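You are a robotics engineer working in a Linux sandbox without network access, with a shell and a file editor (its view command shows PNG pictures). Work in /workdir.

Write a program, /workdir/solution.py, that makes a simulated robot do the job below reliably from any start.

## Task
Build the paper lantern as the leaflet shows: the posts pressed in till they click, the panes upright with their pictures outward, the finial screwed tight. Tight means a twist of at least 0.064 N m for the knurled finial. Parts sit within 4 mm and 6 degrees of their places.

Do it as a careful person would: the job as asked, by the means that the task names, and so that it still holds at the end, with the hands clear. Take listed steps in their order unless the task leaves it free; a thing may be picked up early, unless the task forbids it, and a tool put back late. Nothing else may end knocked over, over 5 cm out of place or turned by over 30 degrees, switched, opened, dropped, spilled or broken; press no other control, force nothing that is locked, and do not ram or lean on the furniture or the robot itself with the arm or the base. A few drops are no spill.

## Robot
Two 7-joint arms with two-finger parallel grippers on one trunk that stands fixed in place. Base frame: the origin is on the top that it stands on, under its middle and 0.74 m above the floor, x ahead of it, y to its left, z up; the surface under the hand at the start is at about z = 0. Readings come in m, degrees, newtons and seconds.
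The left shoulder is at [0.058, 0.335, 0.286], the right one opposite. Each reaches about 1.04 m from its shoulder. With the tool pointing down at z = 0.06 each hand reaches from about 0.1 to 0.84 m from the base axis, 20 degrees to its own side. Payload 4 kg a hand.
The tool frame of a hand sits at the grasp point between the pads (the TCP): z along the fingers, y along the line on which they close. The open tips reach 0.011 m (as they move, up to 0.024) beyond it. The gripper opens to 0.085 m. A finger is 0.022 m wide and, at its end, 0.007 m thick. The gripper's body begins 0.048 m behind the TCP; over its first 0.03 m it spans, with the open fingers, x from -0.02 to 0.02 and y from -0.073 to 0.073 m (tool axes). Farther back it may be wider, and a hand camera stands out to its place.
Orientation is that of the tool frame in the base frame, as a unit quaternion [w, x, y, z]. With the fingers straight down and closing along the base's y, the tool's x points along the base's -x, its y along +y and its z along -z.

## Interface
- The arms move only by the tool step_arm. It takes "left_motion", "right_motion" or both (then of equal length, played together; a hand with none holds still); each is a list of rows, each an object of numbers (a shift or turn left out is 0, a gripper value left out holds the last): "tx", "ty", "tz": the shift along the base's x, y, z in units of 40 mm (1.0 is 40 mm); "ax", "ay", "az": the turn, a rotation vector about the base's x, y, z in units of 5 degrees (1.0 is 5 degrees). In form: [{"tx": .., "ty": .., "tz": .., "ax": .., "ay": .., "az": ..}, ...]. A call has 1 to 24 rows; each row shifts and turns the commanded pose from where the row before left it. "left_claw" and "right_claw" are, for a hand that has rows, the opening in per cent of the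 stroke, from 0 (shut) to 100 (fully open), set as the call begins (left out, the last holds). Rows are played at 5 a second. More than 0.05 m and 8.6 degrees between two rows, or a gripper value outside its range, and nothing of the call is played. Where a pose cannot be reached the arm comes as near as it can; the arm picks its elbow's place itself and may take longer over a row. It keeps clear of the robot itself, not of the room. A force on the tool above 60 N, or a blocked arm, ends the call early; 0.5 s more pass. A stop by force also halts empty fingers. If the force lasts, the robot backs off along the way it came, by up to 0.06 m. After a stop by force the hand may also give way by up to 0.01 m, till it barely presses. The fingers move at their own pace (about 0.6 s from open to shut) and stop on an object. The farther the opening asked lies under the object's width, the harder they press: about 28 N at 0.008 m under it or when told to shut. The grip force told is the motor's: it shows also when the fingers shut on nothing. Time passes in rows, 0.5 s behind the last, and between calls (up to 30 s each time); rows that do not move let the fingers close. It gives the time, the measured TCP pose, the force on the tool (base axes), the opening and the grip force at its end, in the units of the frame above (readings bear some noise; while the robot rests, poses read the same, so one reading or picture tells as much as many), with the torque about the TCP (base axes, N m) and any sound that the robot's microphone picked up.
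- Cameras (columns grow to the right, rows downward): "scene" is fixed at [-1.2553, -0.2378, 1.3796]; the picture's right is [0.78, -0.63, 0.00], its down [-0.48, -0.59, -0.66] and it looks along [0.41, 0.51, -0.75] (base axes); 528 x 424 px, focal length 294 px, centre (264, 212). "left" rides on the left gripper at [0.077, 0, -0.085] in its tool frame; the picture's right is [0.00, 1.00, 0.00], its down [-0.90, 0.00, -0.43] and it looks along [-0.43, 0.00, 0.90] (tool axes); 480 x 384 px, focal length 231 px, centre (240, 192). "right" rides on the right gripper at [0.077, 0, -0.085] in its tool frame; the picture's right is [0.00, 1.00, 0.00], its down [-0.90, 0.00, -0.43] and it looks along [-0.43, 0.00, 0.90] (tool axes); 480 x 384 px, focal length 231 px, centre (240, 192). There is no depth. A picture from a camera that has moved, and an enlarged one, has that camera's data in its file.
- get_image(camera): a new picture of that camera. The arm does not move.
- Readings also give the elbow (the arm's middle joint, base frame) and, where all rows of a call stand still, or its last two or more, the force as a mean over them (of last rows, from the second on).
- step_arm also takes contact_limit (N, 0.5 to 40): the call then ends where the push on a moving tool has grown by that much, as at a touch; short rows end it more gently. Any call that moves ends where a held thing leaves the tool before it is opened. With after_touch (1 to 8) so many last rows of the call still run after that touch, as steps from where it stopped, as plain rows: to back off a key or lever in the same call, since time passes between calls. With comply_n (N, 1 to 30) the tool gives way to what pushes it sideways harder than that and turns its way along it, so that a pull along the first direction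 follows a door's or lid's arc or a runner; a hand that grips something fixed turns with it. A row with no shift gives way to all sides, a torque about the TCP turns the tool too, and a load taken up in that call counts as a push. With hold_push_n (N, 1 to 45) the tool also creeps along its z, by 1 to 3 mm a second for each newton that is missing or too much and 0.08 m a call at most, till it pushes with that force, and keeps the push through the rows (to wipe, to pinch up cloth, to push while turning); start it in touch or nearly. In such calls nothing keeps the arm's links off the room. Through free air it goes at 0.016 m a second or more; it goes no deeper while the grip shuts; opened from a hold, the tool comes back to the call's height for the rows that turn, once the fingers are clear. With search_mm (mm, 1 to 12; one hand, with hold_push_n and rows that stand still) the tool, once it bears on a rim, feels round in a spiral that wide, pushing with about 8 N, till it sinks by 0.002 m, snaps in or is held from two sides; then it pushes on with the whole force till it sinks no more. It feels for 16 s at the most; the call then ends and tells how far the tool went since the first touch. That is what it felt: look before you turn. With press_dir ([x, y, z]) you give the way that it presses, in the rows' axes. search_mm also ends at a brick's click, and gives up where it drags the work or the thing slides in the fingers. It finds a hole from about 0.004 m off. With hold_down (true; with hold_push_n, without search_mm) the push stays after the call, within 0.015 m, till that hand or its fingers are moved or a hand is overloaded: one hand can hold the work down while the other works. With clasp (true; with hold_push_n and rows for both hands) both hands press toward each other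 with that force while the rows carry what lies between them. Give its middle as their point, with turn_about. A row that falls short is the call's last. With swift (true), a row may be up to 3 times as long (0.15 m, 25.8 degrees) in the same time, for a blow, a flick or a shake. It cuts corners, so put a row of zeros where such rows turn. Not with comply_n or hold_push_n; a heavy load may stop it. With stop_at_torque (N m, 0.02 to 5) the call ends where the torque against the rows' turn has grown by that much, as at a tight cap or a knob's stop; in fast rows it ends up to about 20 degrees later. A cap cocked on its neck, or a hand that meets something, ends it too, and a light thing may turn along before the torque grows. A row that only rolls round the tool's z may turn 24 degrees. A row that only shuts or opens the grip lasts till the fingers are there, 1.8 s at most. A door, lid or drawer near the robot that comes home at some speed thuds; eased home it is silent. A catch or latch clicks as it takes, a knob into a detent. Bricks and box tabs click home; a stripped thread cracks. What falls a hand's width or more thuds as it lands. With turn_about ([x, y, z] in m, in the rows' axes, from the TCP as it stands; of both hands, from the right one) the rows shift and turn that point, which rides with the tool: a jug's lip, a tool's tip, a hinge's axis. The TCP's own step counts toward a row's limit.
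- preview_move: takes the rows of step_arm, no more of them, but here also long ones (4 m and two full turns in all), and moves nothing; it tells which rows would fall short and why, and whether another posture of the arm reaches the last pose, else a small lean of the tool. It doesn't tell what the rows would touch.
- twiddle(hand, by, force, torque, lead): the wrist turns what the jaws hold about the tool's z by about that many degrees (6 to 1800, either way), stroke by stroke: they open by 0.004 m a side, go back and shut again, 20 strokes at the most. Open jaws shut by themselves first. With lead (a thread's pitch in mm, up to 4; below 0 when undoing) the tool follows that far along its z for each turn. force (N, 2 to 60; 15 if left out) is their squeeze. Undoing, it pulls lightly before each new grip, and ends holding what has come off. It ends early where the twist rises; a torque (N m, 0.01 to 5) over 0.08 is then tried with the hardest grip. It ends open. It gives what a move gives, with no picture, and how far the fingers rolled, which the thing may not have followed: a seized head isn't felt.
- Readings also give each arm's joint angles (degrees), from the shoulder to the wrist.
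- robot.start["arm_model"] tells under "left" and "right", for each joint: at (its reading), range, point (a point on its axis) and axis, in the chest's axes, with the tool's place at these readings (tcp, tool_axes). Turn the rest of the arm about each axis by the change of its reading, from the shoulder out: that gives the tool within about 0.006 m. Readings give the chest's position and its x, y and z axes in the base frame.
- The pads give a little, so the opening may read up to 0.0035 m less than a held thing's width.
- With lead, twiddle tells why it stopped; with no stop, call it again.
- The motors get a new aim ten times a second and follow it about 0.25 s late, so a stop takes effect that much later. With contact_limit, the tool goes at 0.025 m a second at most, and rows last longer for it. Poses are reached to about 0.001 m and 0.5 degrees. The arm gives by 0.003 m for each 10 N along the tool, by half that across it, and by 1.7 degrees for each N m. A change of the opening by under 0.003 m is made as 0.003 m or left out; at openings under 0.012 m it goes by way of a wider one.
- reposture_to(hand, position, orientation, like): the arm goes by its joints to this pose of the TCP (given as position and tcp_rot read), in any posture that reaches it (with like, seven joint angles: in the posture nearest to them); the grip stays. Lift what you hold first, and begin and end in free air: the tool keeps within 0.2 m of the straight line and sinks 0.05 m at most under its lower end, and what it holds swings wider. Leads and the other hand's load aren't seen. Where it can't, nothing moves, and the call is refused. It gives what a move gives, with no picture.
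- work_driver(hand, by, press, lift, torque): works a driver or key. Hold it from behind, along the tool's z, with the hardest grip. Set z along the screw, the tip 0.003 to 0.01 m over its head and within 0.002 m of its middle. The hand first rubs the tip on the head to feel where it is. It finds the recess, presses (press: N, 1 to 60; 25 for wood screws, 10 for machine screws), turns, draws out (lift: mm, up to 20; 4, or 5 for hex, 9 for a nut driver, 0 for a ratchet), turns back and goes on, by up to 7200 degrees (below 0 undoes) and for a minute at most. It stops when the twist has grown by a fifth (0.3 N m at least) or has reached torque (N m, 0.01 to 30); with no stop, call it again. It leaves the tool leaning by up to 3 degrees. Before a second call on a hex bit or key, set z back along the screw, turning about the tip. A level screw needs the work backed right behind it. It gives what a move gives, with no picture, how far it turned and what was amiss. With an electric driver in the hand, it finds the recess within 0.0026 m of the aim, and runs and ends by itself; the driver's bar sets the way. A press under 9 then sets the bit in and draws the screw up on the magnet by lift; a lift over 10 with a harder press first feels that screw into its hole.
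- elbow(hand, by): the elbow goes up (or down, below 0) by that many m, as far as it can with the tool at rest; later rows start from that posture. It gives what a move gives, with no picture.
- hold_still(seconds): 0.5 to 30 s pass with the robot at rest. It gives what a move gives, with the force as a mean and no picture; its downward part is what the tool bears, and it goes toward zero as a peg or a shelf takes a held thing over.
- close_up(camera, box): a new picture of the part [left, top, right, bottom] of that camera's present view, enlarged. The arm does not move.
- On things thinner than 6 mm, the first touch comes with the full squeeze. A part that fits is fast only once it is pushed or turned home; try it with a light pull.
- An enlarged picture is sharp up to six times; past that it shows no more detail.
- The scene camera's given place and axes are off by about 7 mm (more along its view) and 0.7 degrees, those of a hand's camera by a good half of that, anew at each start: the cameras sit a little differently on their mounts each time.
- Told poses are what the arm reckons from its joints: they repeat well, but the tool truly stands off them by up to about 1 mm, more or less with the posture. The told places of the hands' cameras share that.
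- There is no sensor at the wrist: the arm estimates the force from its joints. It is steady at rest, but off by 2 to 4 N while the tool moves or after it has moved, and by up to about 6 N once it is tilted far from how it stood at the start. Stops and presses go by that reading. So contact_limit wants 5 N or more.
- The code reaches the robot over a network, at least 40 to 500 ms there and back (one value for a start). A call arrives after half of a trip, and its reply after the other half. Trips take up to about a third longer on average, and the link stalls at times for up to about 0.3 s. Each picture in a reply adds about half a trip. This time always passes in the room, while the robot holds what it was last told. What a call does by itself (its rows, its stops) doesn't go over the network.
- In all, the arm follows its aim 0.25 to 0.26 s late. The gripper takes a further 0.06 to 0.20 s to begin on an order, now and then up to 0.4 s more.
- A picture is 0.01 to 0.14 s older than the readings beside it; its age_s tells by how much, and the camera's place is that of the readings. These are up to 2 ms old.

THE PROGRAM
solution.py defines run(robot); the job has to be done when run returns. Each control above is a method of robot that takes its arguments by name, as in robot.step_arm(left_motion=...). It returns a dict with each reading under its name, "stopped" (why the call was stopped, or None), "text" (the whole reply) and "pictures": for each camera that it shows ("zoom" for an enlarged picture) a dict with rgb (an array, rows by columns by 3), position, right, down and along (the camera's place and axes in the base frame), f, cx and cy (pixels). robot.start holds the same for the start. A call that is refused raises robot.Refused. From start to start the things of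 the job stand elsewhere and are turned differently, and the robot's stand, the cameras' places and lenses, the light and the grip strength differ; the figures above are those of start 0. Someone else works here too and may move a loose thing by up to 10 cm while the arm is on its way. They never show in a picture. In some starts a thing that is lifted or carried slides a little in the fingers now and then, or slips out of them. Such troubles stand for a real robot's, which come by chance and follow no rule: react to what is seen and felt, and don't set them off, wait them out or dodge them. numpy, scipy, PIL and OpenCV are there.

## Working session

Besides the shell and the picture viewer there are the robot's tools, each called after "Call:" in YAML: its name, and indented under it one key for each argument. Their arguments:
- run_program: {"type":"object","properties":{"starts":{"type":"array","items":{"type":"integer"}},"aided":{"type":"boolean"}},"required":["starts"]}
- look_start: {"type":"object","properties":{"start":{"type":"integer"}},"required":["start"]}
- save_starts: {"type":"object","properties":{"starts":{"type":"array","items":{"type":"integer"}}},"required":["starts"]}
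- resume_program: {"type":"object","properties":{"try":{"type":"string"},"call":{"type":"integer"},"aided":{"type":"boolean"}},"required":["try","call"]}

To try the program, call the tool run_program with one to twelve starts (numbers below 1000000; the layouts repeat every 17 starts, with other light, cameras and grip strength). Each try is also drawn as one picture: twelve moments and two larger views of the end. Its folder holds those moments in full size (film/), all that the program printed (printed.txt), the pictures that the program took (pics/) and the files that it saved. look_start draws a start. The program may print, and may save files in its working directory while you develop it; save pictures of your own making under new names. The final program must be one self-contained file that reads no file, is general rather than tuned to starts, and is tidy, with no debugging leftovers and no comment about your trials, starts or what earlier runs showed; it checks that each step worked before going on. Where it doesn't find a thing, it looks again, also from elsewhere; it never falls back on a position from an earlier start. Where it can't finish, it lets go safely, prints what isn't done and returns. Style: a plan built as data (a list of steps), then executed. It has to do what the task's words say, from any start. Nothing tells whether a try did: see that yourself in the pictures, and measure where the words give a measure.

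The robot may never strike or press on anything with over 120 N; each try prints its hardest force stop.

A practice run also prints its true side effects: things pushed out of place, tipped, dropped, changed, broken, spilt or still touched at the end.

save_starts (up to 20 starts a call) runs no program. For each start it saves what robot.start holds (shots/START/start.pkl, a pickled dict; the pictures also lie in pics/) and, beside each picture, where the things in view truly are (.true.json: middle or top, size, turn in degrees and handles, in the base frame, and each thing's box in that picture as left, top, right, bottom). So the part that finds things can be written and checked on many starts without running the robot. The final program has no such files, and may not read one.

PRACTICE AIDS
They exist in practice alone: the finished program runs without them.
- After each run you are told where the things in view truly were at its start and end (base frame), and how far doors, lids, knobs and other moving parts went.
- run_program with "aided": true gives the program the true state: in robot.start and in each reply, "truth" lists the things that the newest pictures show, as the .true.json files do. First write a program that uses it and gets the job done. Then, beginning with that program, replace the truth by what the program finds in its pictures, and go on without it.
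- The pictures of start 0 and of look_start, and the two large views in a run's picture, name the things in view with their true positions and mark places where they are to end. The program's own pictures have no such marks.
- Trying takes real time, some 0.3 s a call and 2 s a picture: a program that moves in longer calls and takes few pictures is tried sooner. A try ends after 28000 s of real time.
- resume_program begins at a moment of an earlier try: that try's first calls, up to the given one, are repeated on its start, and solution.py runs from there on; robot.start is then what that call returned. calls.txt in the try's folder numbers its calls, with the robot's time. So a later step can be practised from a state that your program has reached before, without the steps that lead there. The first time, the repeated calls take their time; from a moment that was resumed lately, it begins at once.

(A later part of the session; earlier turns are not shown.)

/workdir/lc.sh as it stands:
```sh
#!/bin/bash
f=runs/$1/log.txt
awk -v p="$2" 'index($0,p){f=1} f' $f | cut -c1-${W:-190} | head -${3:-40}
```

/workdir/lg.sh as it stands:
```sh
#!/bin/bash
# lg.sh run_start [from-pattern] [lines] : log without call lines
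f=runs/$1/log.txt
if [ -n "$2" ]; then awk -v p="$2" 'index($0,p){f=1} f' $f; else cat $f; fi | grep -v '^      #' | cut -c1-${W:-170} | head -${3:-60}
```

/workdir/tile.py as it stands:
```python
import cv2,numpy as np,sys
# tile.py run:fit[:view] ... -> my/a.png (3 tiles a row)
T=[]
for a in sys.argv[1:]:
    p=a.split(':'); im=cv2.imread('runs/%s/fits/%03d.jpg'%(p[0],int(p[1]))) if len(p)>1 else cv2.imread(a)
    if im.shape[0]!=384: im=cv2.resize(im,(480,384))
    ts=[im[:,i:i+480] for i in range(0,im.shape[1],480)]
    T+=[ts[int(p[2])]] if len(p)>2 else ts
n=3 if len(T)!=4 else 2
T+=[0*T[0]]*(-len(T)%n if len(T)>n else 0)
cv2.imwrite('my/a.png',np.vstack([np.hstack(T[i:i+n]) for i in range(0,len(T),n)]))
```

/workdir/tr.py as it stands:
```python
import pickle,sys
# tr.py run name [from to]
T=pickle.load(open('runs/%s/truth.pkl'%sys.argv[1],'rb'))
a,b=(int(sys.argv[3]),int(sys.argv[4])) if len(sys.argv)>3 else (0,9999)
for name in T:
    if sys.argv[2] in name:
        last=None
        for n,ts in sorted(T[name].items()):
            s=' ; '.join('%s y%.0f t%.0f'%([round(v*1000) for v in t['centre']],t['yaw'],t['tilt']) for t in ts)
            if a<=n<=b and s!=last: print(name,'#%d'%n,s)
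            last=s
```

View /workdir/my/a.png

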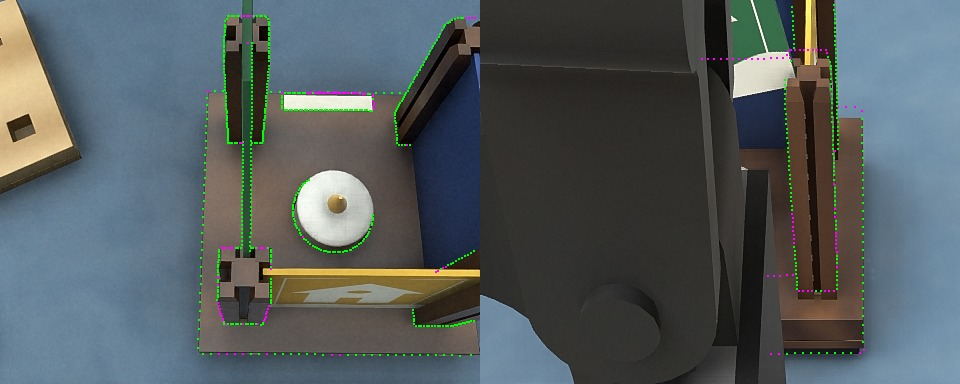

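```bash
cd /workdir && W=200 ./lg.sh 024_start163 'STEP sliding in the house' 400 | grep -v '   grasp' | head -110; python3 tr.py 024_start163 house | tail -22
```

```text
STEP sliding in the house pane t791 call 461
   fit094 t797 house pane 0.94 (280.7 209.7 5.8|y16.0 t3.8) | house[-1.3,-0.1,0,0,0.3,-0.3] cpu0.0
   home_in [-0.   0.2  0.3] -> [-0.   0.2  0.3] ang 0.26
   fit095 t801 house pane 0.94 (282.0 209.5 5.8|y16.4 t3.1) | house[0.7,-0.6,0,0,-0.6,0.3] cpu0.0
   DROP house pane (333.4 33.9 170.1|y-148.7 t0.3) share 0.83
   TROUBLE t813 the house pane has left the fingers
   fit096 t818 pane rack 0.95 (227.0 254.6 -0.0|y16.3 t0.0) | pane [-1.2,1.2,0.3,0,0,0] cpu0.0
   fit097 t820 moon pane 0.94 (170.8 298.8 4.3|y16.6 t4.6) tree pane 0.94  star pane 0.96  | moon [-1.8,0.1,-1.6,0.1,4.6,0.3] tree [-1.9,-0.4,-1.6,-0.1,4.9,0] star [0.6,0.3,-0.7,0.1,-3.7,0.4] cpu0.2
   track098 t829 house pane 0.71 (335.7 36.3 45.7|y-83.6 t76.6) [293.   9.  58.] r0.22 views 2 call 488 cpu1.8 true [([0.293, 0.008, 0.055], 77)]
   track099 t842 house pane 0.61 (332.9 33.0 35.4|y-85.9 t77.4) [290.   5.  47.] r0.11 views 3 call 497 cpu2.6 true [([0.293, 0.008, 0.055], 77)]
  > read_snow house pane t842
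   snow doubtful False (332.9 33.0 35.4|y-85.9 t77.4)
   TROUBLE t842 no hand can take the house pane where it is
  > regroove house pane t842
   TROUBLE t842 no hand can take the house pane where it is
  > hand_round house pane t842
   TROUBLE t842 no hand can take the house pane where it is
  > drag_clear house pane t842
   TROUBLE t842 the house pane cannot be slid clear
   TROUBLE t842 no hand gets at the house pane
   fit100 t855 pane rack 0.97 (227.5 255.3 0.1|y16.3 t0.0) | pane [0.6,0.7,0.1,0,0,0] cpu0.0
   fit101 t859 moon pane 0.95 (171.6 299.2 4.7|y16.6 t4.7) tree pane 0.92  star pane 0.98  | moon [-1.7,-0.2,-1.3,0.1,4.7,0.3] tree [-1.9,-0.5,-1.3,-0.1,5.0,0.1] star [0.4,-0.2,-0.4,0,-3.5,0.4] cpu0.2
   track102 t866 house pane 0.94 (337.0 35.3 43.6|y99.9 t77.2) [294.   8.  55.] r0.22 views 2 call 512 cpu1.7 true [([0.293, 0.008, 0.055], 77)]
   track103 t882 house pane 0.91 (336.8 36.2 43.7|y-80.3 t77.2) [294.   8.  55.] r0.11 views 3 call 522 cpu2.7 true [([0.293, 0.008, 0.055], 77)]
  > read_snow house pane t882
   snow doubtful False (336.8 36.2 43.7|y-80.3 t77.2)
   TROUBLE t882 no hand can take the house pane where it is
  > regroove house pane t882
   TROUBLE t882 no hand can take the house pane where it is
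  > hand_round house pane t882
   TROUBLE t882 no hand can take the house pane where it is
  > drag_clear house pane t882
   TROUBLE t882 the house pane cannot be slid clear
   TROUBLE t882 no hand gets at the house pane
   fit104 t900 pane rack 0.90 (227.9 253.2 -0.5|y16.3 t0.0) | pane [0.3,-2.1,-0.5,0,0,0] cpu0.1
   fit105 t903 moon pane 0.92 (171.3 298.9 4.6|y16.8 t4.8) tree pane 0.93  star pane 0.92  | moon [-1.8,1.7,-0.9,-0.1,4.8,0.5] tree [-2.3,1.3,-1.0,-0.2,5.3,-0.1] star [0.1,2.0,0.1,0.1,-3.1,0.3] cpu0.2
   track106 t910 house pane 0.96 (337.0 35.2 43.4|y-80.1 t77.1) [294.   7.  55.] r0.22 views 2 call 538 cpu1.7 true [([0.293, 0.008, 0.055], 77)]
   track107 t926 house pane 0.93 (336.6 36.0 43.8|y-80.4 t77.2) [294.   8.  55.] r0.11 views 3 call 548 cpu2.9 true [([0.293, 0.008, 0.055], 77)]
  > read_snow house pane t926
   snow doubtful False (336.6 36.0 43.8|y-80.4 t77.2)
   TROUBLE t926 no hand can take the house pane where it is
  > regroove house pane t926
   TROUBLE t926 no hand can take the house pane where it is
  > hand_round house pane t926
   TROUBLE t926 no hand can take the house pane where it is
  > drag_clear house pane t926
   TROUBLE t926 the house pane cannot be slid clear
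   TROUBLE t926 no hand gets at the house pane
   fit108 t945 pane rack 0.82 (221.7 251.8 -0.7|y16.4 t0.0) | pane [-6.2,-1.4,-0.2,0,0,0.1] cpu0.1
   fit109 t948 moon pane 0.87 (167.8 297.4 4.0|y16.5 t6.2) tree pane 0.94  star pane 0.88  | moon [0.8,1.0,-1.3,-0.3,6.2,0.1] tree [2.0,0,-1.8,-0.3,5.1,0] star [2.9,1.4,0,0.2,-1.1,0] cpu0.2
   track110 t956 house pane 0.96 (336.8 35.6 43.9|y100.3 t77.4) [294.   8.  55.] r0.22 views 2 call 564 cpu1.9 true [([0.293, 0.008, 0.055], 77)]
   track111 t973 house pane 0.47 (252.6 51.7 30.9|y-79.2 t65.5) [283.  15.  53.] r0.11 views 3 call 574 cpu2.6 true [([0.293, 0.008, 0.055], 77)]
   track112 t973 house pane 0.86 (337.5 35.9 45.7|y-79.0 t77.8) [295.   8.  57.] r0.22 views 2 call 574 cpu1.3 true [([0.293, 0.008, 0.055], 77)]
   track113 t988 house pane 0.68 (239.4 -27.4 70.9|y-80.9 t103.3) [282.   0.  59.] r0.11 views 3 call 583 cpu2.7 true [([0.293, 0.008, 0.055], 77)]
  > read_snow house pane t988
   snow doubtful False (239.4 -27.4 70.9|y-80.9 t103.3)
   TROUBLE t988 no hand can take the house pane where it is
  > regroove house pane t988
   TROUBLE t988 no hand can take the house pane where it is
  > hand_round house pane t988
   fit114 t999 house pane 0.79 (239.2 -27.2 70.5|y-80.1 t102.6) | house[0.1,0.2,0.2,0.5,-0.5,-0.2] cpu0.0
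   home_in [ 0.2 -0.5  0.2] -> [ 0.2 -0.5  0.2] ang 0.27
   fit115 t1003 house pane 0.80 (242.8 -28.0 70.8|y-80.1 t102.3) | house[3.5,-0.5,0.5,0.8,0.2,0.1] cpu0.0
  > present right t1008
   fit116 t1021 house pane 0.65 (420.6 60.6 245.6|y-0.1 t49.6) | house[1.1,0.1,-0.1,0,0,-0.5] cpu0.1
   fit117 t1031 house pane 0.74 (421.5 62.9 247.5|y-0.4 t50.2) | house[-2.3,-1.1,1.9,0.2,0.6,0.2] cpu0.0
   home_in [-0.4  1.4 -0.8] -> [ 0.5 -0.2  0.1] ang 0.24
   fit118 t1036 house pane 0.93 (421.9 71.3 251.0|y-0.3 t49.0) | house[-6.7,-0.2,5.9,-0.1,-1.3,-0.2] cpu0.0
   fit119 t1045 house pane 0.90 (421.4 72.3 254.0|y-0.0 t49.7) | house[-2.8,0.4,0.5,-0.4,0.8,0.3] cpu0.0
   home_in [0.  0.3 0.1] -> [0.  0.3 0.1] ang 0.09
   fit120 t1049 house pane 0.92 (421.4 74.1 251.9|y-0.1 t48.9) | house[1.0,-0.1,1.8,0.1,-0.8,0.1] cpu0.0
   fit121 t1065 base 0.87 (300.5 1.9 1.9|y0.4 t0.2) post 0.58  post 0.89  post 0.80  post 0.84  | base[0.9,1.3,0,0,0,0.3] cpu0.1
   meas122 t1077 house pane 0.91 (346.1 2.6 152.5|y-179.1 t0.4) 0.91/0.90/0.89/0.64/0.62 inhand [-0.4, 0.5, -2.3] [-0.3, -0.3, -0.2] base (300.3 1.7 1.4|y0.2 t0.3) views 2
   home_in [0.  0.9 0. ] -> [ 0.2 -0.2 -0.2] ang 0.35
   fit123 t1093 house pane 0.93 (345.9 1.7 26.1|y-180.0 t0.6) base 0.84  post 0.89  post 0.89  post 0.91  post 0.90  | base[-0.1,-0.1,-0.4,-0.1,0.1,0] View[0,-0.1,-1.0,0.1,-0.2,0.1] house[0.7,0,-0.9,-
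STEP sliding in the moon pane t1093 call 682
   fit124 t1106 moon pane 0.96 (167.6 297.8 4.0|y16.2 t5.5) | moon [-0.7,0.4,0,0,-0.7,-0.3] cpu0.0
   home_in [ 0.1 -0.3  0.7] -> [ 0.1 -0.3  0.7] ang 0.20
   fit125 t1109 moon pane 0.94 (169.4 298.6 3.9|y16.3 t4.5) | moon [1.0,0.4,0,0,-1.0,0.1] cpu0.0
   TROUBLE t1114 the right hand did not arrive: out of reach
   TROUBLE t1114 the right hand did not arrive: out of reach
   TROUBLE t1115 the right hand did not arrive: out of reach
   TROUBLE t1116 the right hand did not arrive: out of reach
   TROUBLE t1117 the right hand did not arrive: out of reach
   TROUBLE t1118 the right hand did not arrive: out of reach
   TROUBLE t1119 the right hand did not arrive: out of reach
   TROUBLE t1119 the right hand did not arrive: out of reach
STEP letting go t1119 call 701
   TROUBLE t1120 the right hand did not arrive: out of reach
   TROUBLE t1121 the right hand did not arrive: out of reach
   TROUBLE t1122 the right hand did not arrive: out of reach
   TROUBLE t1123 the right hand did not arrive: out of reach
   TROUBLE t1124 the right hand did not arrive: out of reach
   TROUBLE t1124 the right hand did not arrive: out of reach
   TROUBLE t1125 the right hand did not arrive: out of reach
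   TROUBLE t1126 the right hand did not arrive: out of reach
END t1126
house pane #623 [421, 112, 289] y90 t131
house pane #626 [420, 112, 289] y90 t131
house pane #627 [421, 112, 289] y90 t131
house pane #631 [420, 112, 289] y90 t131
house pane #632 [421, 112, 289] y90 t131
house pane #635 [420, 112, 289] y90 t131
house pane #636 [421, 112, 289] y90 t131
house pane #640 [420, 112, 289] y90 t131
house pane #641 [421, 112, 289] y90 t131
house pane #651 [420, 112, 289] y90 t131
house pane #652 [421, 112, 289] y90 t131
house pane #653 [420, 112, 289] y90 t131
house pane #656 [421, 112, 289] y90 t131
house pane #657 [420, 112, 289] y90 t131
house pane #659 [421, 112, 289] y90 t131
house pane #665 [344, 1, 223] y-90 t180
house pane #668 [345, 2, 203] y-90 t180
house pane #669 [345, 2, 204] y-90 t180
house pane #675 [345, -3, 191] y-90 t176
house pane #676 [345, -2, 191] y-90 t176
house pane #677 [345, 1, 164] y-90 t180
house pane #678 [345, 1, 78] y-90 t180
```

```bash
cd /workdir && W=330 ./lc.sh 024_start163 'STEP sliding in the moon' 32 | cut -c1-330
```

```text
STEP sliding in the moon pane t1093 call 682
   grasp moon pane right pick (178.7 298.5 103.1|y104.9 t164.1) strain 0.00 place (297.4 46.0 126.9|y0.1 t165.0) strain 0.00 cpu0.9
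      #684 t1098.8 step l n16  P[368.9, 570.8, 419.8] F[0.8, -1.4, 0.9] w16.0/0 J11,16,68,76,-14,96,-36 
      #685 t1102.5 repo l n0 {'hand': 'left', 'position': [0.37, 0.57, 0.42], 'orientation': [-0.0123407149398269, 0.7069990853988242, 0.7069990853988243, 0.0123407149398269], 'like': [-35.658127918281664, 9.823784314619164, 0.0, 74.88579833852802, 0.0, 94.1225482115272, -54.20818451632731]} P[369.9, 569.2, 420.0] F[1.5, -1.2, 0
      #687 t1105.5 step r n10 {'right_claw': 28.7} P[192.0, 283.7, 170.7] F[-1.8, 0.9, -1.5] w24.4/0 J49,53,-50,68,30,62,12 
   fit124 t1106 moon pane 0.96 (167.6 297.8 4.0|y16.2 t5.5) | moon [-0.7,0.4,0,0,-0.7,-0.3] cpu0.0
      #689 t1106.9 step r n3  P[185.3, 288.3, 145.6] F[0.2, 0.3, 1.5] w24.4/0 J50,54,-49,71,31,58,11 
      #690 t1109.3 step r n9 {'contact_limit': 9.0} P[177.3, 298.8, 102.5] F[-0.4, 0.5, -0.4] w24.4/0 J52,58,-46,71,33,54,10 
   home_in [ 0.1 -0.3  0.7] -> [ 0.1 -0.3  0.7] ang 0.20
   fit125 t1109 moon pane 0.94 (169.4 298.6 3.9|y16.3 t4.5) | moon [1.0,0.4,0,0,-1.0,0.1] cpu0.0
      #692 t1111.4 step r n4 {'right_claw': 0.0} P[177.8, 298.9, 103.4] F[0.9, 1.0, 0.9] w2.4/18 J52,57,-46,71,33,54,10 
      #693 t1112.8 step r n6  P[168.8, 295.5, 114.6] F[-0.2, 2.3, -2.3] w2.4/18 J55,53,-43,76,36,50,5 
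      #694 t1113.7 step r n3  P[169.0, 295.4, 114.3] F[-0.1, 2.0, -2.1] w2.4/19 J55,53,-43,76,36,50,5 
   TROUBLE t1114 the right hand did not arrive: out of reach
      #695 t1114.5 step r n11  P[168.9, 295.5, 115.4] F[0.4, 2.7, -1.6] w2.4/18 J55,53,-43,76,36,50,5 
   TROUBLE t1114 the right hand did not arrive: out of reach
      #696 t1115.3 step r n11  P[168.9, 295.5, 115.3] F[0.4, 3.0, -1.7] w2.4/18 J55,53,-43,76,36,50,5 
   TROUBLE t1115 the right hand did not arrive: out of reach
      #697 t1116.1 step r n11  P[168.9, 295.5, 115.3] F[0.4, 2.9, -1.6] w2.4/19 J55,53,-43,76,36,50,5 
   TROUBLE t1116 the right hand did not arrive: out of reach
      #698 t1116.9 step r n11  P[168.9, 295.5, 115.3] F[0.4, 2.8, -1.7] w2.4/18 J55,53,-43,76,36,50,5 
   TROUBLE t1117 the right hand did not arrive: out of reach
      #699 t1117.8 step r n11  P[168.9, 295.5, 115.3] F[0.2, 2.8, -1.8] w2.4/18 J55,53,-43,76,36,50,5 
   TROUBLE t1118 the right hand did not arrive: out of reach
      #700 t1118.6 step r n11  P[168.9, 295.5, 115.3] F[0.5, 2.9, -1.5] w2.4/18 J55,53,-43,76,36,50,5 
   TROUBLE t1119 the right hand did not arrive: out of reach
      #701 t1119.4 step r n11  P[168.9, 295.5, 115.3] F[0.5, 2.7, -1.8] w2.4/18 J55,53,-43,76,36,50,5 
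   TROUBLE t1119 the right hand did not arrive: out of reach
STEP letting go t1119 call 701
      #702 t1120.2 step r n11  P[168.9, 295.5, 115.3] F[0.6, 2.8, -1.8] w2.4/18 J55,53,-43,76,36,50,5 
   TROUBLE t1120 the right hand did not arrive: out of reach
      #703 t1121.0 step r n11  P[168.9, 295.5, 115.3] F[0.4, 2.8, -1.6] w2.4/18 J55,53,-43,76,36,50,5 
```

```bash
cd /workdir && W=200 ./lg.sh 024_start163 'STEP sliding in the house' 400 | grep '   grasp' | tail -5; python3 tr.py 024_start163 moon | tail -8;  python3 tile.py 024_start163:113 024_start163:116 024_start163:125
```

```text
   grasp house pane left pick (421.5 144.8 318.4|y89.3 t146.0) strain 0.00 place (344.5 2.7 127.6|y-89.9 t165.2) strain 0.12 cpu1.9
   grasp house pane left pick (421.5 144.8 318.4|y-90.7 t146.0) strain 0.00 place (344.5 2.7 127.6|y90.1 t165.2) strain 0.12 cpu2.3
   grasp house pane left pick (421.5 155.0 323.9|y89.0 t131.0) strain 0.00 place (344.5 0.1 138.9|y-89.9 t179.8) strain 0.00 cpu2.6
   grasp house pane left pick (421.5 142.5 319.5|y-90.5 t161.0) strain 0.00 place (344.5 5.1 126.6|y90.1 t150.2) strain 0.30 cpu3.0
   grasp moon pane right pick (178.7 298.5 103.1|y104.9 t164.1) strain 0.00 place (297.4 46.0 126.9|y0.1 t165.0) strain 0.00 cpu0.9
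moon pane #1 [175, 301, 58] y-74 t3
moon pane #692 [173, 300, 58] y-74 t5
moon pane #693 [168, 298, 69] y-74 t0
moon pane #695 [168, 298, 70] y-74 t0
```

View /workdir/my/a.png

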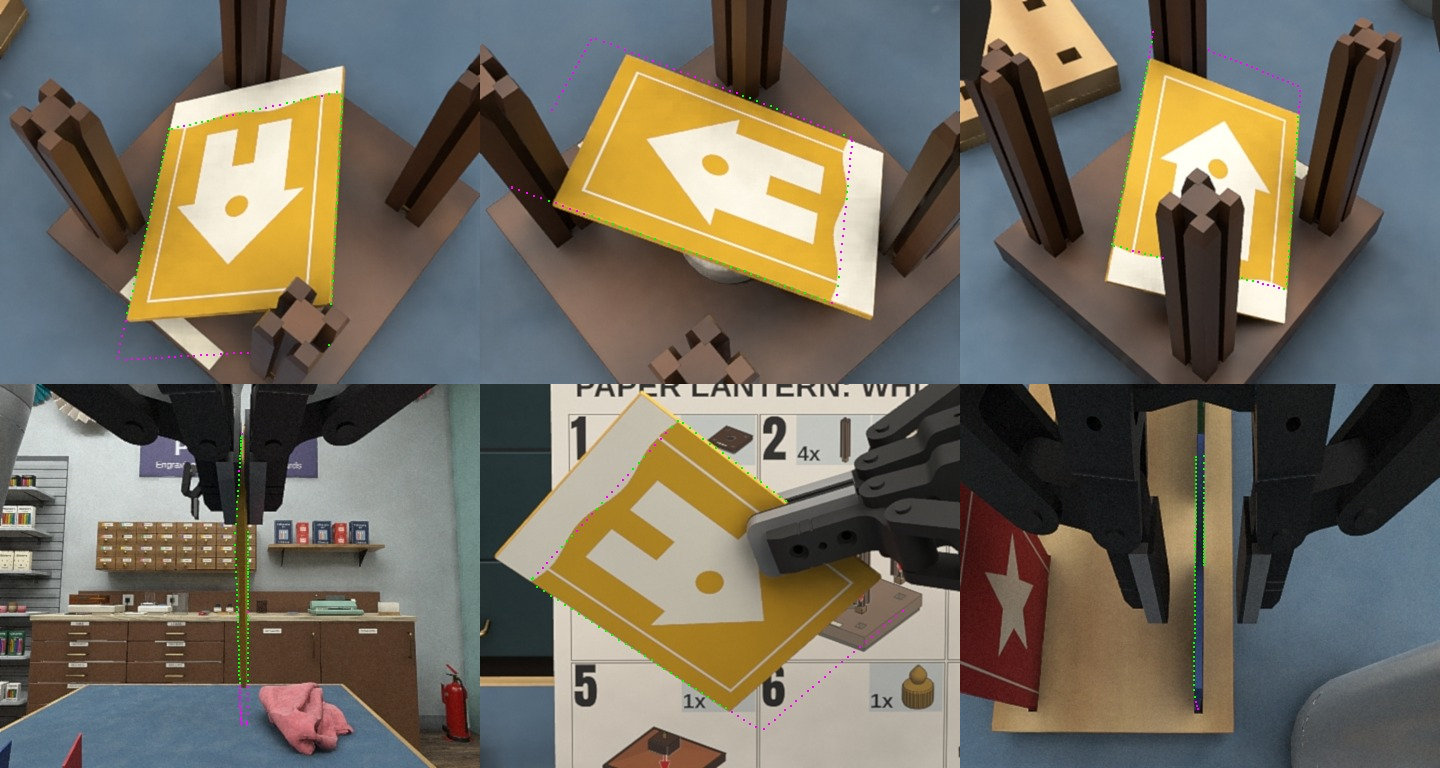

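```bash
cd /workdir && W=200 ./lg.sh 024_start161 'DROP moon' 400 | grep -v '   grasp' | head -24; cat o_lost.py; cat my/ex1.py; cat o_gr.py
```

```text
   DROP moon pane (285.5 363.2 166.6|y-32.4 t0.2) share 0.42
   TROUBLE t779 the moon pane has left the fingers
   fit091 t784 pane rack 0.82 (303.2 351.3 -0.0|y162.2 t0.0) | pane [0.7,-0.2,-0.2,0,0,-0.1] cpu0.1
   fit092 t787 tree pane 0.86 (245.6 307.4 5.3|y161.6 t6.7) star pane 0.92  | tree [1.7,1.4,-0.7,0.5,-6.6,-0.6] star [-0.3,0.2,-0.2,-0.2,3.7,0] cpu0.1
   track093 t793 moon pane 0.89 (278.8 336.9 21.7|y17.1 t89.2) [319. 303.  22.] r0.22 views 2 call 504 cpu1.8 true [([0.318, 0.302, 0.023], 90)]
   track094 t804 moon pane 0.89 (278.6 336.6 21.5|y-33.3 t89.5) [318. 303.  22.] r0.11 views 3 call 513 cpu2.5 true [([0.318, 0.302, 0.023], 90)]
  > read_snow moon pane t804
   snow doubtful False (278.6 336.6 21.5|y-33.3 t89.5)
   TROUBLE t804 no hand can take the moon pane where it is
  > regroove moon pane t804
   TROUBLE t804 no hand can take the moon pane where it is
  > hand_round moon pane t804
   TROUBLE t804 no hand can take the moon pane where it is
  > drag_clear moon pane t804
   track095 t826 moon pane 0.97 (292.8 314.2 21.2|y-33.1 t89.1) [332. 280.  22.] r0.22 views 2 call 526 cpu1.7 true [([0.332, 0.279, 0.023], 90)]
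   track096 t840 moon pane 0.91 (292.7 313.8 22.4|y24.2 t89.8) [332. 280.  23.] r0.11 views 3 call 536 cpu2.5 true [([0.332, 0.279, 0.023], 90)]
  > read_snow moon pane t840
   snow doubtful False (292.7 313.8 22.4|y24.2 t89.8)
   TROUBLE t840 no hand can take the moon pane where it is
  > regroove moon pane t840
   TROUBLE t840 no hand can take the moon pane where it is
  > hand_round moon pane t840
   TROUBLE t840 no hand can take the moon pane where it is
  > drag_clear moon pane t840
# offline cases of dropped parts
import glob,pickle,numpy as np,cv2,time,sys,re,os,json
exec(''.join(open(f).read() for f in sorted(glob.glob('src/*.py'))))
import off
class Fake:
    class Refused(Exception): pass
    def __init__(s,start): s.start=start
def job_at(name,step):
    job=Job(Fake(pickle.load(open('shots/800/start.pkl','rb'))))
    st=pickle.load(open('runs/%s/state_%02d.pkl'%(name,step),'rb'))
    things=[job.base,job.leaflet,job.post_rack,job.pane_rack,*job.parts]; by={t.name:t for t in things[:4]}
    for i,t in enumerate(things):
        t.pose,c=st['things'][i]; t.carrier=by.get(c)
    return job
def views_of(name,ns):
    r=off.Run(name); out=[]
    for n in ns:
        v=r.view(n); out.append(View(off.picture(r.pic[n]),Frame(v.lens.pose),[fixed('g',gripper(v.opening),v.tool)],v.table_tint))
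    return out,r
def sheet(views,thing,others,name='my/a.png'):
    ims=[]
    for v in views:
        im=v.rgb[...,::-1].astype(np.uint8).copy(); o=Outline(v,thing,others,3*MM)
        if o.count:
            for p,w in zip(o.pixels,o.match(.4*MM)[1]):
                x,y=np.rint(p).astype(int); im[y:y+2,x:x+2]=(0,255,0) if w>.2 else (255,0,255)
        ims.append(im)
    return ims
def ps(T): return '(%.1f %.1f %.1f|az%.1f t%.1f)'%(*(T[:3,3]*1000),azimuth(T[:3,2]),angle_between(T[:3,2],UP))
if __name__=='__main__':
    for name in('023_start156','023_start157','023_start161','023_start162','023_start163'):
        r=off.Run(name); L=open(r.dir+'/log.txt').read().split('\n')
        print(name,[(l.split()[1:5],l.split()[-1]) for l in L if l.startswith('STEP')][-2:],[(n,os.path.basename(f)[4]) for n,f in r.pic.items()][-26:] if name!='023_start161' else [(n,os.path.basename(f)[4]) for n,f in r.pic.items() if 380<n<450])
    for name,ns,pts in(('023_start157',[215],[]),):
        pass
def EXTRA(job,part):
    t0=time.time(); out=''
    for k in range(2):
        r=next(job.drag_plans(part),None)
        if r is None: return out+'NO DRAG %.1f slides %d'%(time.time()-t0,len(job.slides(part)))
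        out+='drag %s tilt%.0f %s '%(r[0].name,angle_between(r[1][:3,2],-UP),(r[2][:2]*1000).round())
        P=moved(part.pose,r[2]); m=apply(P,part.centre)
        if room(apply(at_height(P,0.0),part.corners)*[1,1,0]+.01*UP,job.known(part)).min()>0: P=shift(*m[:2])@turn(z=azimuth(P[:3,2]))@part.resting(90)
        part.pose=P
        if next(job.grasp_plans(part,part.passing or part.grasps,[raised(part.world,.1)]),None): return out+'OK %.1f'%(time.time()-t0)
    return out+'STILL NOT'
# offline: how often has a part lying at random near the lantern a feasible grasp?
import sys; sys.argv,args=sys.argv[:1],sys.argv[1:]
from o_feas import *
import time,os
from multiprocessing import Pool
kind=args[0]; N=int(args[1])
def land(job,part,rng,c,spread):
    others=job.known(part); dots=np.vstack([s.dots(5*MM) for s in part.solids]); sky=c+100*UP
    def floor(P): return 100*(1-np.min([np.minimum(t.entry(sky,P*[1,1,0]-sky),1) for t in others],axis=0))
    def drop(T):
        P=apply(T,dots); return raised(T,(floor(P)-P[:,2]).max())
    for _ in range(200):
        T=drop(shift(*(c+rng.normal(0,spread,3)*[1,1,0]))@turn(z=rng.uniform(0,360))@part.resting(90))
        if apply(T,part.centre)[2]>.06: continue
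        for w in np.geomspace(8,.3,250):
            m=apply(T,part.centre); U=drop(shift(*m)@turn(*(rng.normal(0,w,3)*[1,1,0]))@shift(*-m)@T)
            if apply(U,part.centre)[2]<m[2]-1e-5: T=U
        m=apply(T,part.centre)
        if .1<m[0]<.5: return T
def one(i):
    rng=np.random.default_rng(i); job,T=job_for(i%17)
    k=rng.integers(4) if kind=='post' else 4
    for j in range(k): job.posts[j].pose,job.posts[j].carrier=SOCKETS[j],job.base
    part={'post':job.posts[k%4],'pane':None,'finial':job.finial}[kind]
    if kind!='post': job.tea_light.pose,job.tea_light.carrier=TEA_LIGHT_PLACE,job.base
    if kind=='pane':
        n=rng.integers(4); ps=list(job.panes.values()); part=ps[n]
        for p,side in zip(ps[:n],('back','left','right')): p.pose,p.carrier=PANE_PLACES[side],job.base
    src=(job.post_rack if kind=='post' else job.pane_rack)
    if src.pose is None: return None
    u=rng.choice([0,rng.random(),rng.random(),1]); c=(src.middle*(1-u)+job.base.middle*u)*[1,1,0]
    part.pose=None; part.carrier=None; part.pose=land(job,part,rng,c,.07)
    t0=time.time(); r=next(job.grasp_plans(part,part.passing or part.grasps,[raised(part.world,.1)]),None)
    extra=EXTRA(job,part) if r is None else ''
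    return (r is not None,'%d c%s tilt%.0f rel-base%s %s'%(i,(part.middle*1000).round(),angle_between(part.world[:3,2],UP),((part.middle-job.base.middle)[:2]*1000).round(),extra),time.time()-t0)
EXTRA=lambda job,part:''
if len(args)>2: exec(open(args[2]).read())
with Pool() as p: R=[r for r in p.map(one,range(N)) if r]
print(kind,'feasible %d of %d'%(sum(r[0] for r in R),len(R)),'cpu max %.1f'%max(r[2] for r in R))
for r in [r for r in R if not r[0]][:int(os.environ.get('SHOW',12))]: print('  ',r[1])
```

```bash
cd /workdir && W=200 ./lg.sh 024_start161 'DROP moon' 400 | grep -v '   grasp' | grep -E 'track|gets at|drag_clear|slid clear' | cut -c1-130 | head -30; python3 tile.py 024_start161:94:0 024_start161:96
```

```text
   track093 t793 moon pane 0.89 (278.8 336.9 21.7|y17.1 t89.2) [319. 303.  22.] r0.22 views 2 call 504 cpu1.8 true [([0.318, 0.302
   track094 t804 moon pane 0.89 (278.6 336.6 21.5|y-33.3 t89.5) [318. 303.  22.] r0.11 views 3 call 513 cpu2.5 true [([0.318, 0.30
  > drag_clear moon pane t804
   track095 t826 moon pane 0.97 (292.8 314.2 21.2|y-33.1 t89.1) [332. 280.  22.] r0.22 views 2 call 526 cpu1.7 true [([0.332, 0.27
   track096 t840 moon pane 0.91 (292.7 313.8 22.4|y24.2 t89.8) [332. 280.  23.] r0.11 views 3 call 536 cpu2.5 true [([0.332, 0.279
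  > drag_clear moon pane t840
   TROUBLE t840 the moon pane cannot be slid clear
   TROUBLE t840 no hand gets at the moon pane
   track099 t860 moon pane 0.94 (293.0 313.6 22.0|y9.4 t88.8) [333. 280.  23.] r0.22 views 2 call 552 cpu1.6 true [([0.332, 0.279,
   track100 t871 moon pane 0.96 (292.2 312.8 21.2|y7.2 t89.6) [332. 279.  22.] r0.11 views 3 call 561 cpu2.6 true [([0.332, 0.279,
  > drag_clear moon pane t871
   TROUBLE t871 the moon pane cannot be slid clear
   TROUBLE t871 no hand gets at the moon pane
   track103 t892 moon pane 0.94 (293.0 313.8 21.7|y8.8 t88.9) [333. 280.  23.] r0.22 views 2 call 577 cpu1.7 true [([0.332, 0.279,
   track104 t902 moon pane 0.97 (292.7 312.9 21.4|y8.4 t89.7) [332. 279.  22.] r0.11 views 3 call 586 cpu2.9 true [([0.332, 0.279,
  > drag_clear moon pane t902
   TROUBLE t902 the moon pane cannot be slid clear
   TROUBLE t902 no hand gets at the moon pane
   track107 t924 moon pane 0.93 (292.9 313.7 22.1|y9.6 t88.7) [333. 280.  23.] r0.22 views 2 call 602 cpu1.8 true [([0.332, 0.279,
   track108 t934 moon pane 0.97 (292.6 313.2 21.4|y6.9 t89.7) [332. 279.  22.] r0.11 views 3 call 611 cpu2.9 true [([0.332, 0.279,
  > drag_clear moon pane t934
   TROUBLE t934 the moon pane cannot be slid clear
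   TROUBLE t934 no hand gets at the moon pane
   track111 t955 moon pane 0.94 (292.8 313.9 21.8|y9.2 t88.9) [332. 280.  23.] r0.22 views 2 call 627 cpu1.6 true [([0.332, 0.279,
   track112 t966 moon pane 0.96 (292.7 313.1 21.3|y13.0 t89.6) [332. 279.  22.] r0.11 views 3 call 636 cpu2.6 true [([0.332, 0.279
  > drag_clear moon pane t966
   TROUBLE t966 the moon pane cannot be slid clear
   TROUBLE t966 no hand gets at the moon pane
   track115 t986 moon pane 0.94 (292.9 313.9 21.5|y11.8 t89.0) [333. 280.  22.] r0.22 views 2 call 652 cpu1.6 true [([0.332, 0.279
   track116 t997 moon pane 0.96 (292.7 313.2 21.3|y8.9 t89.6) [332. 279.  22.] r0.11 views 3 call 661 cpu2.6 true [([0.332, 0.279,
```

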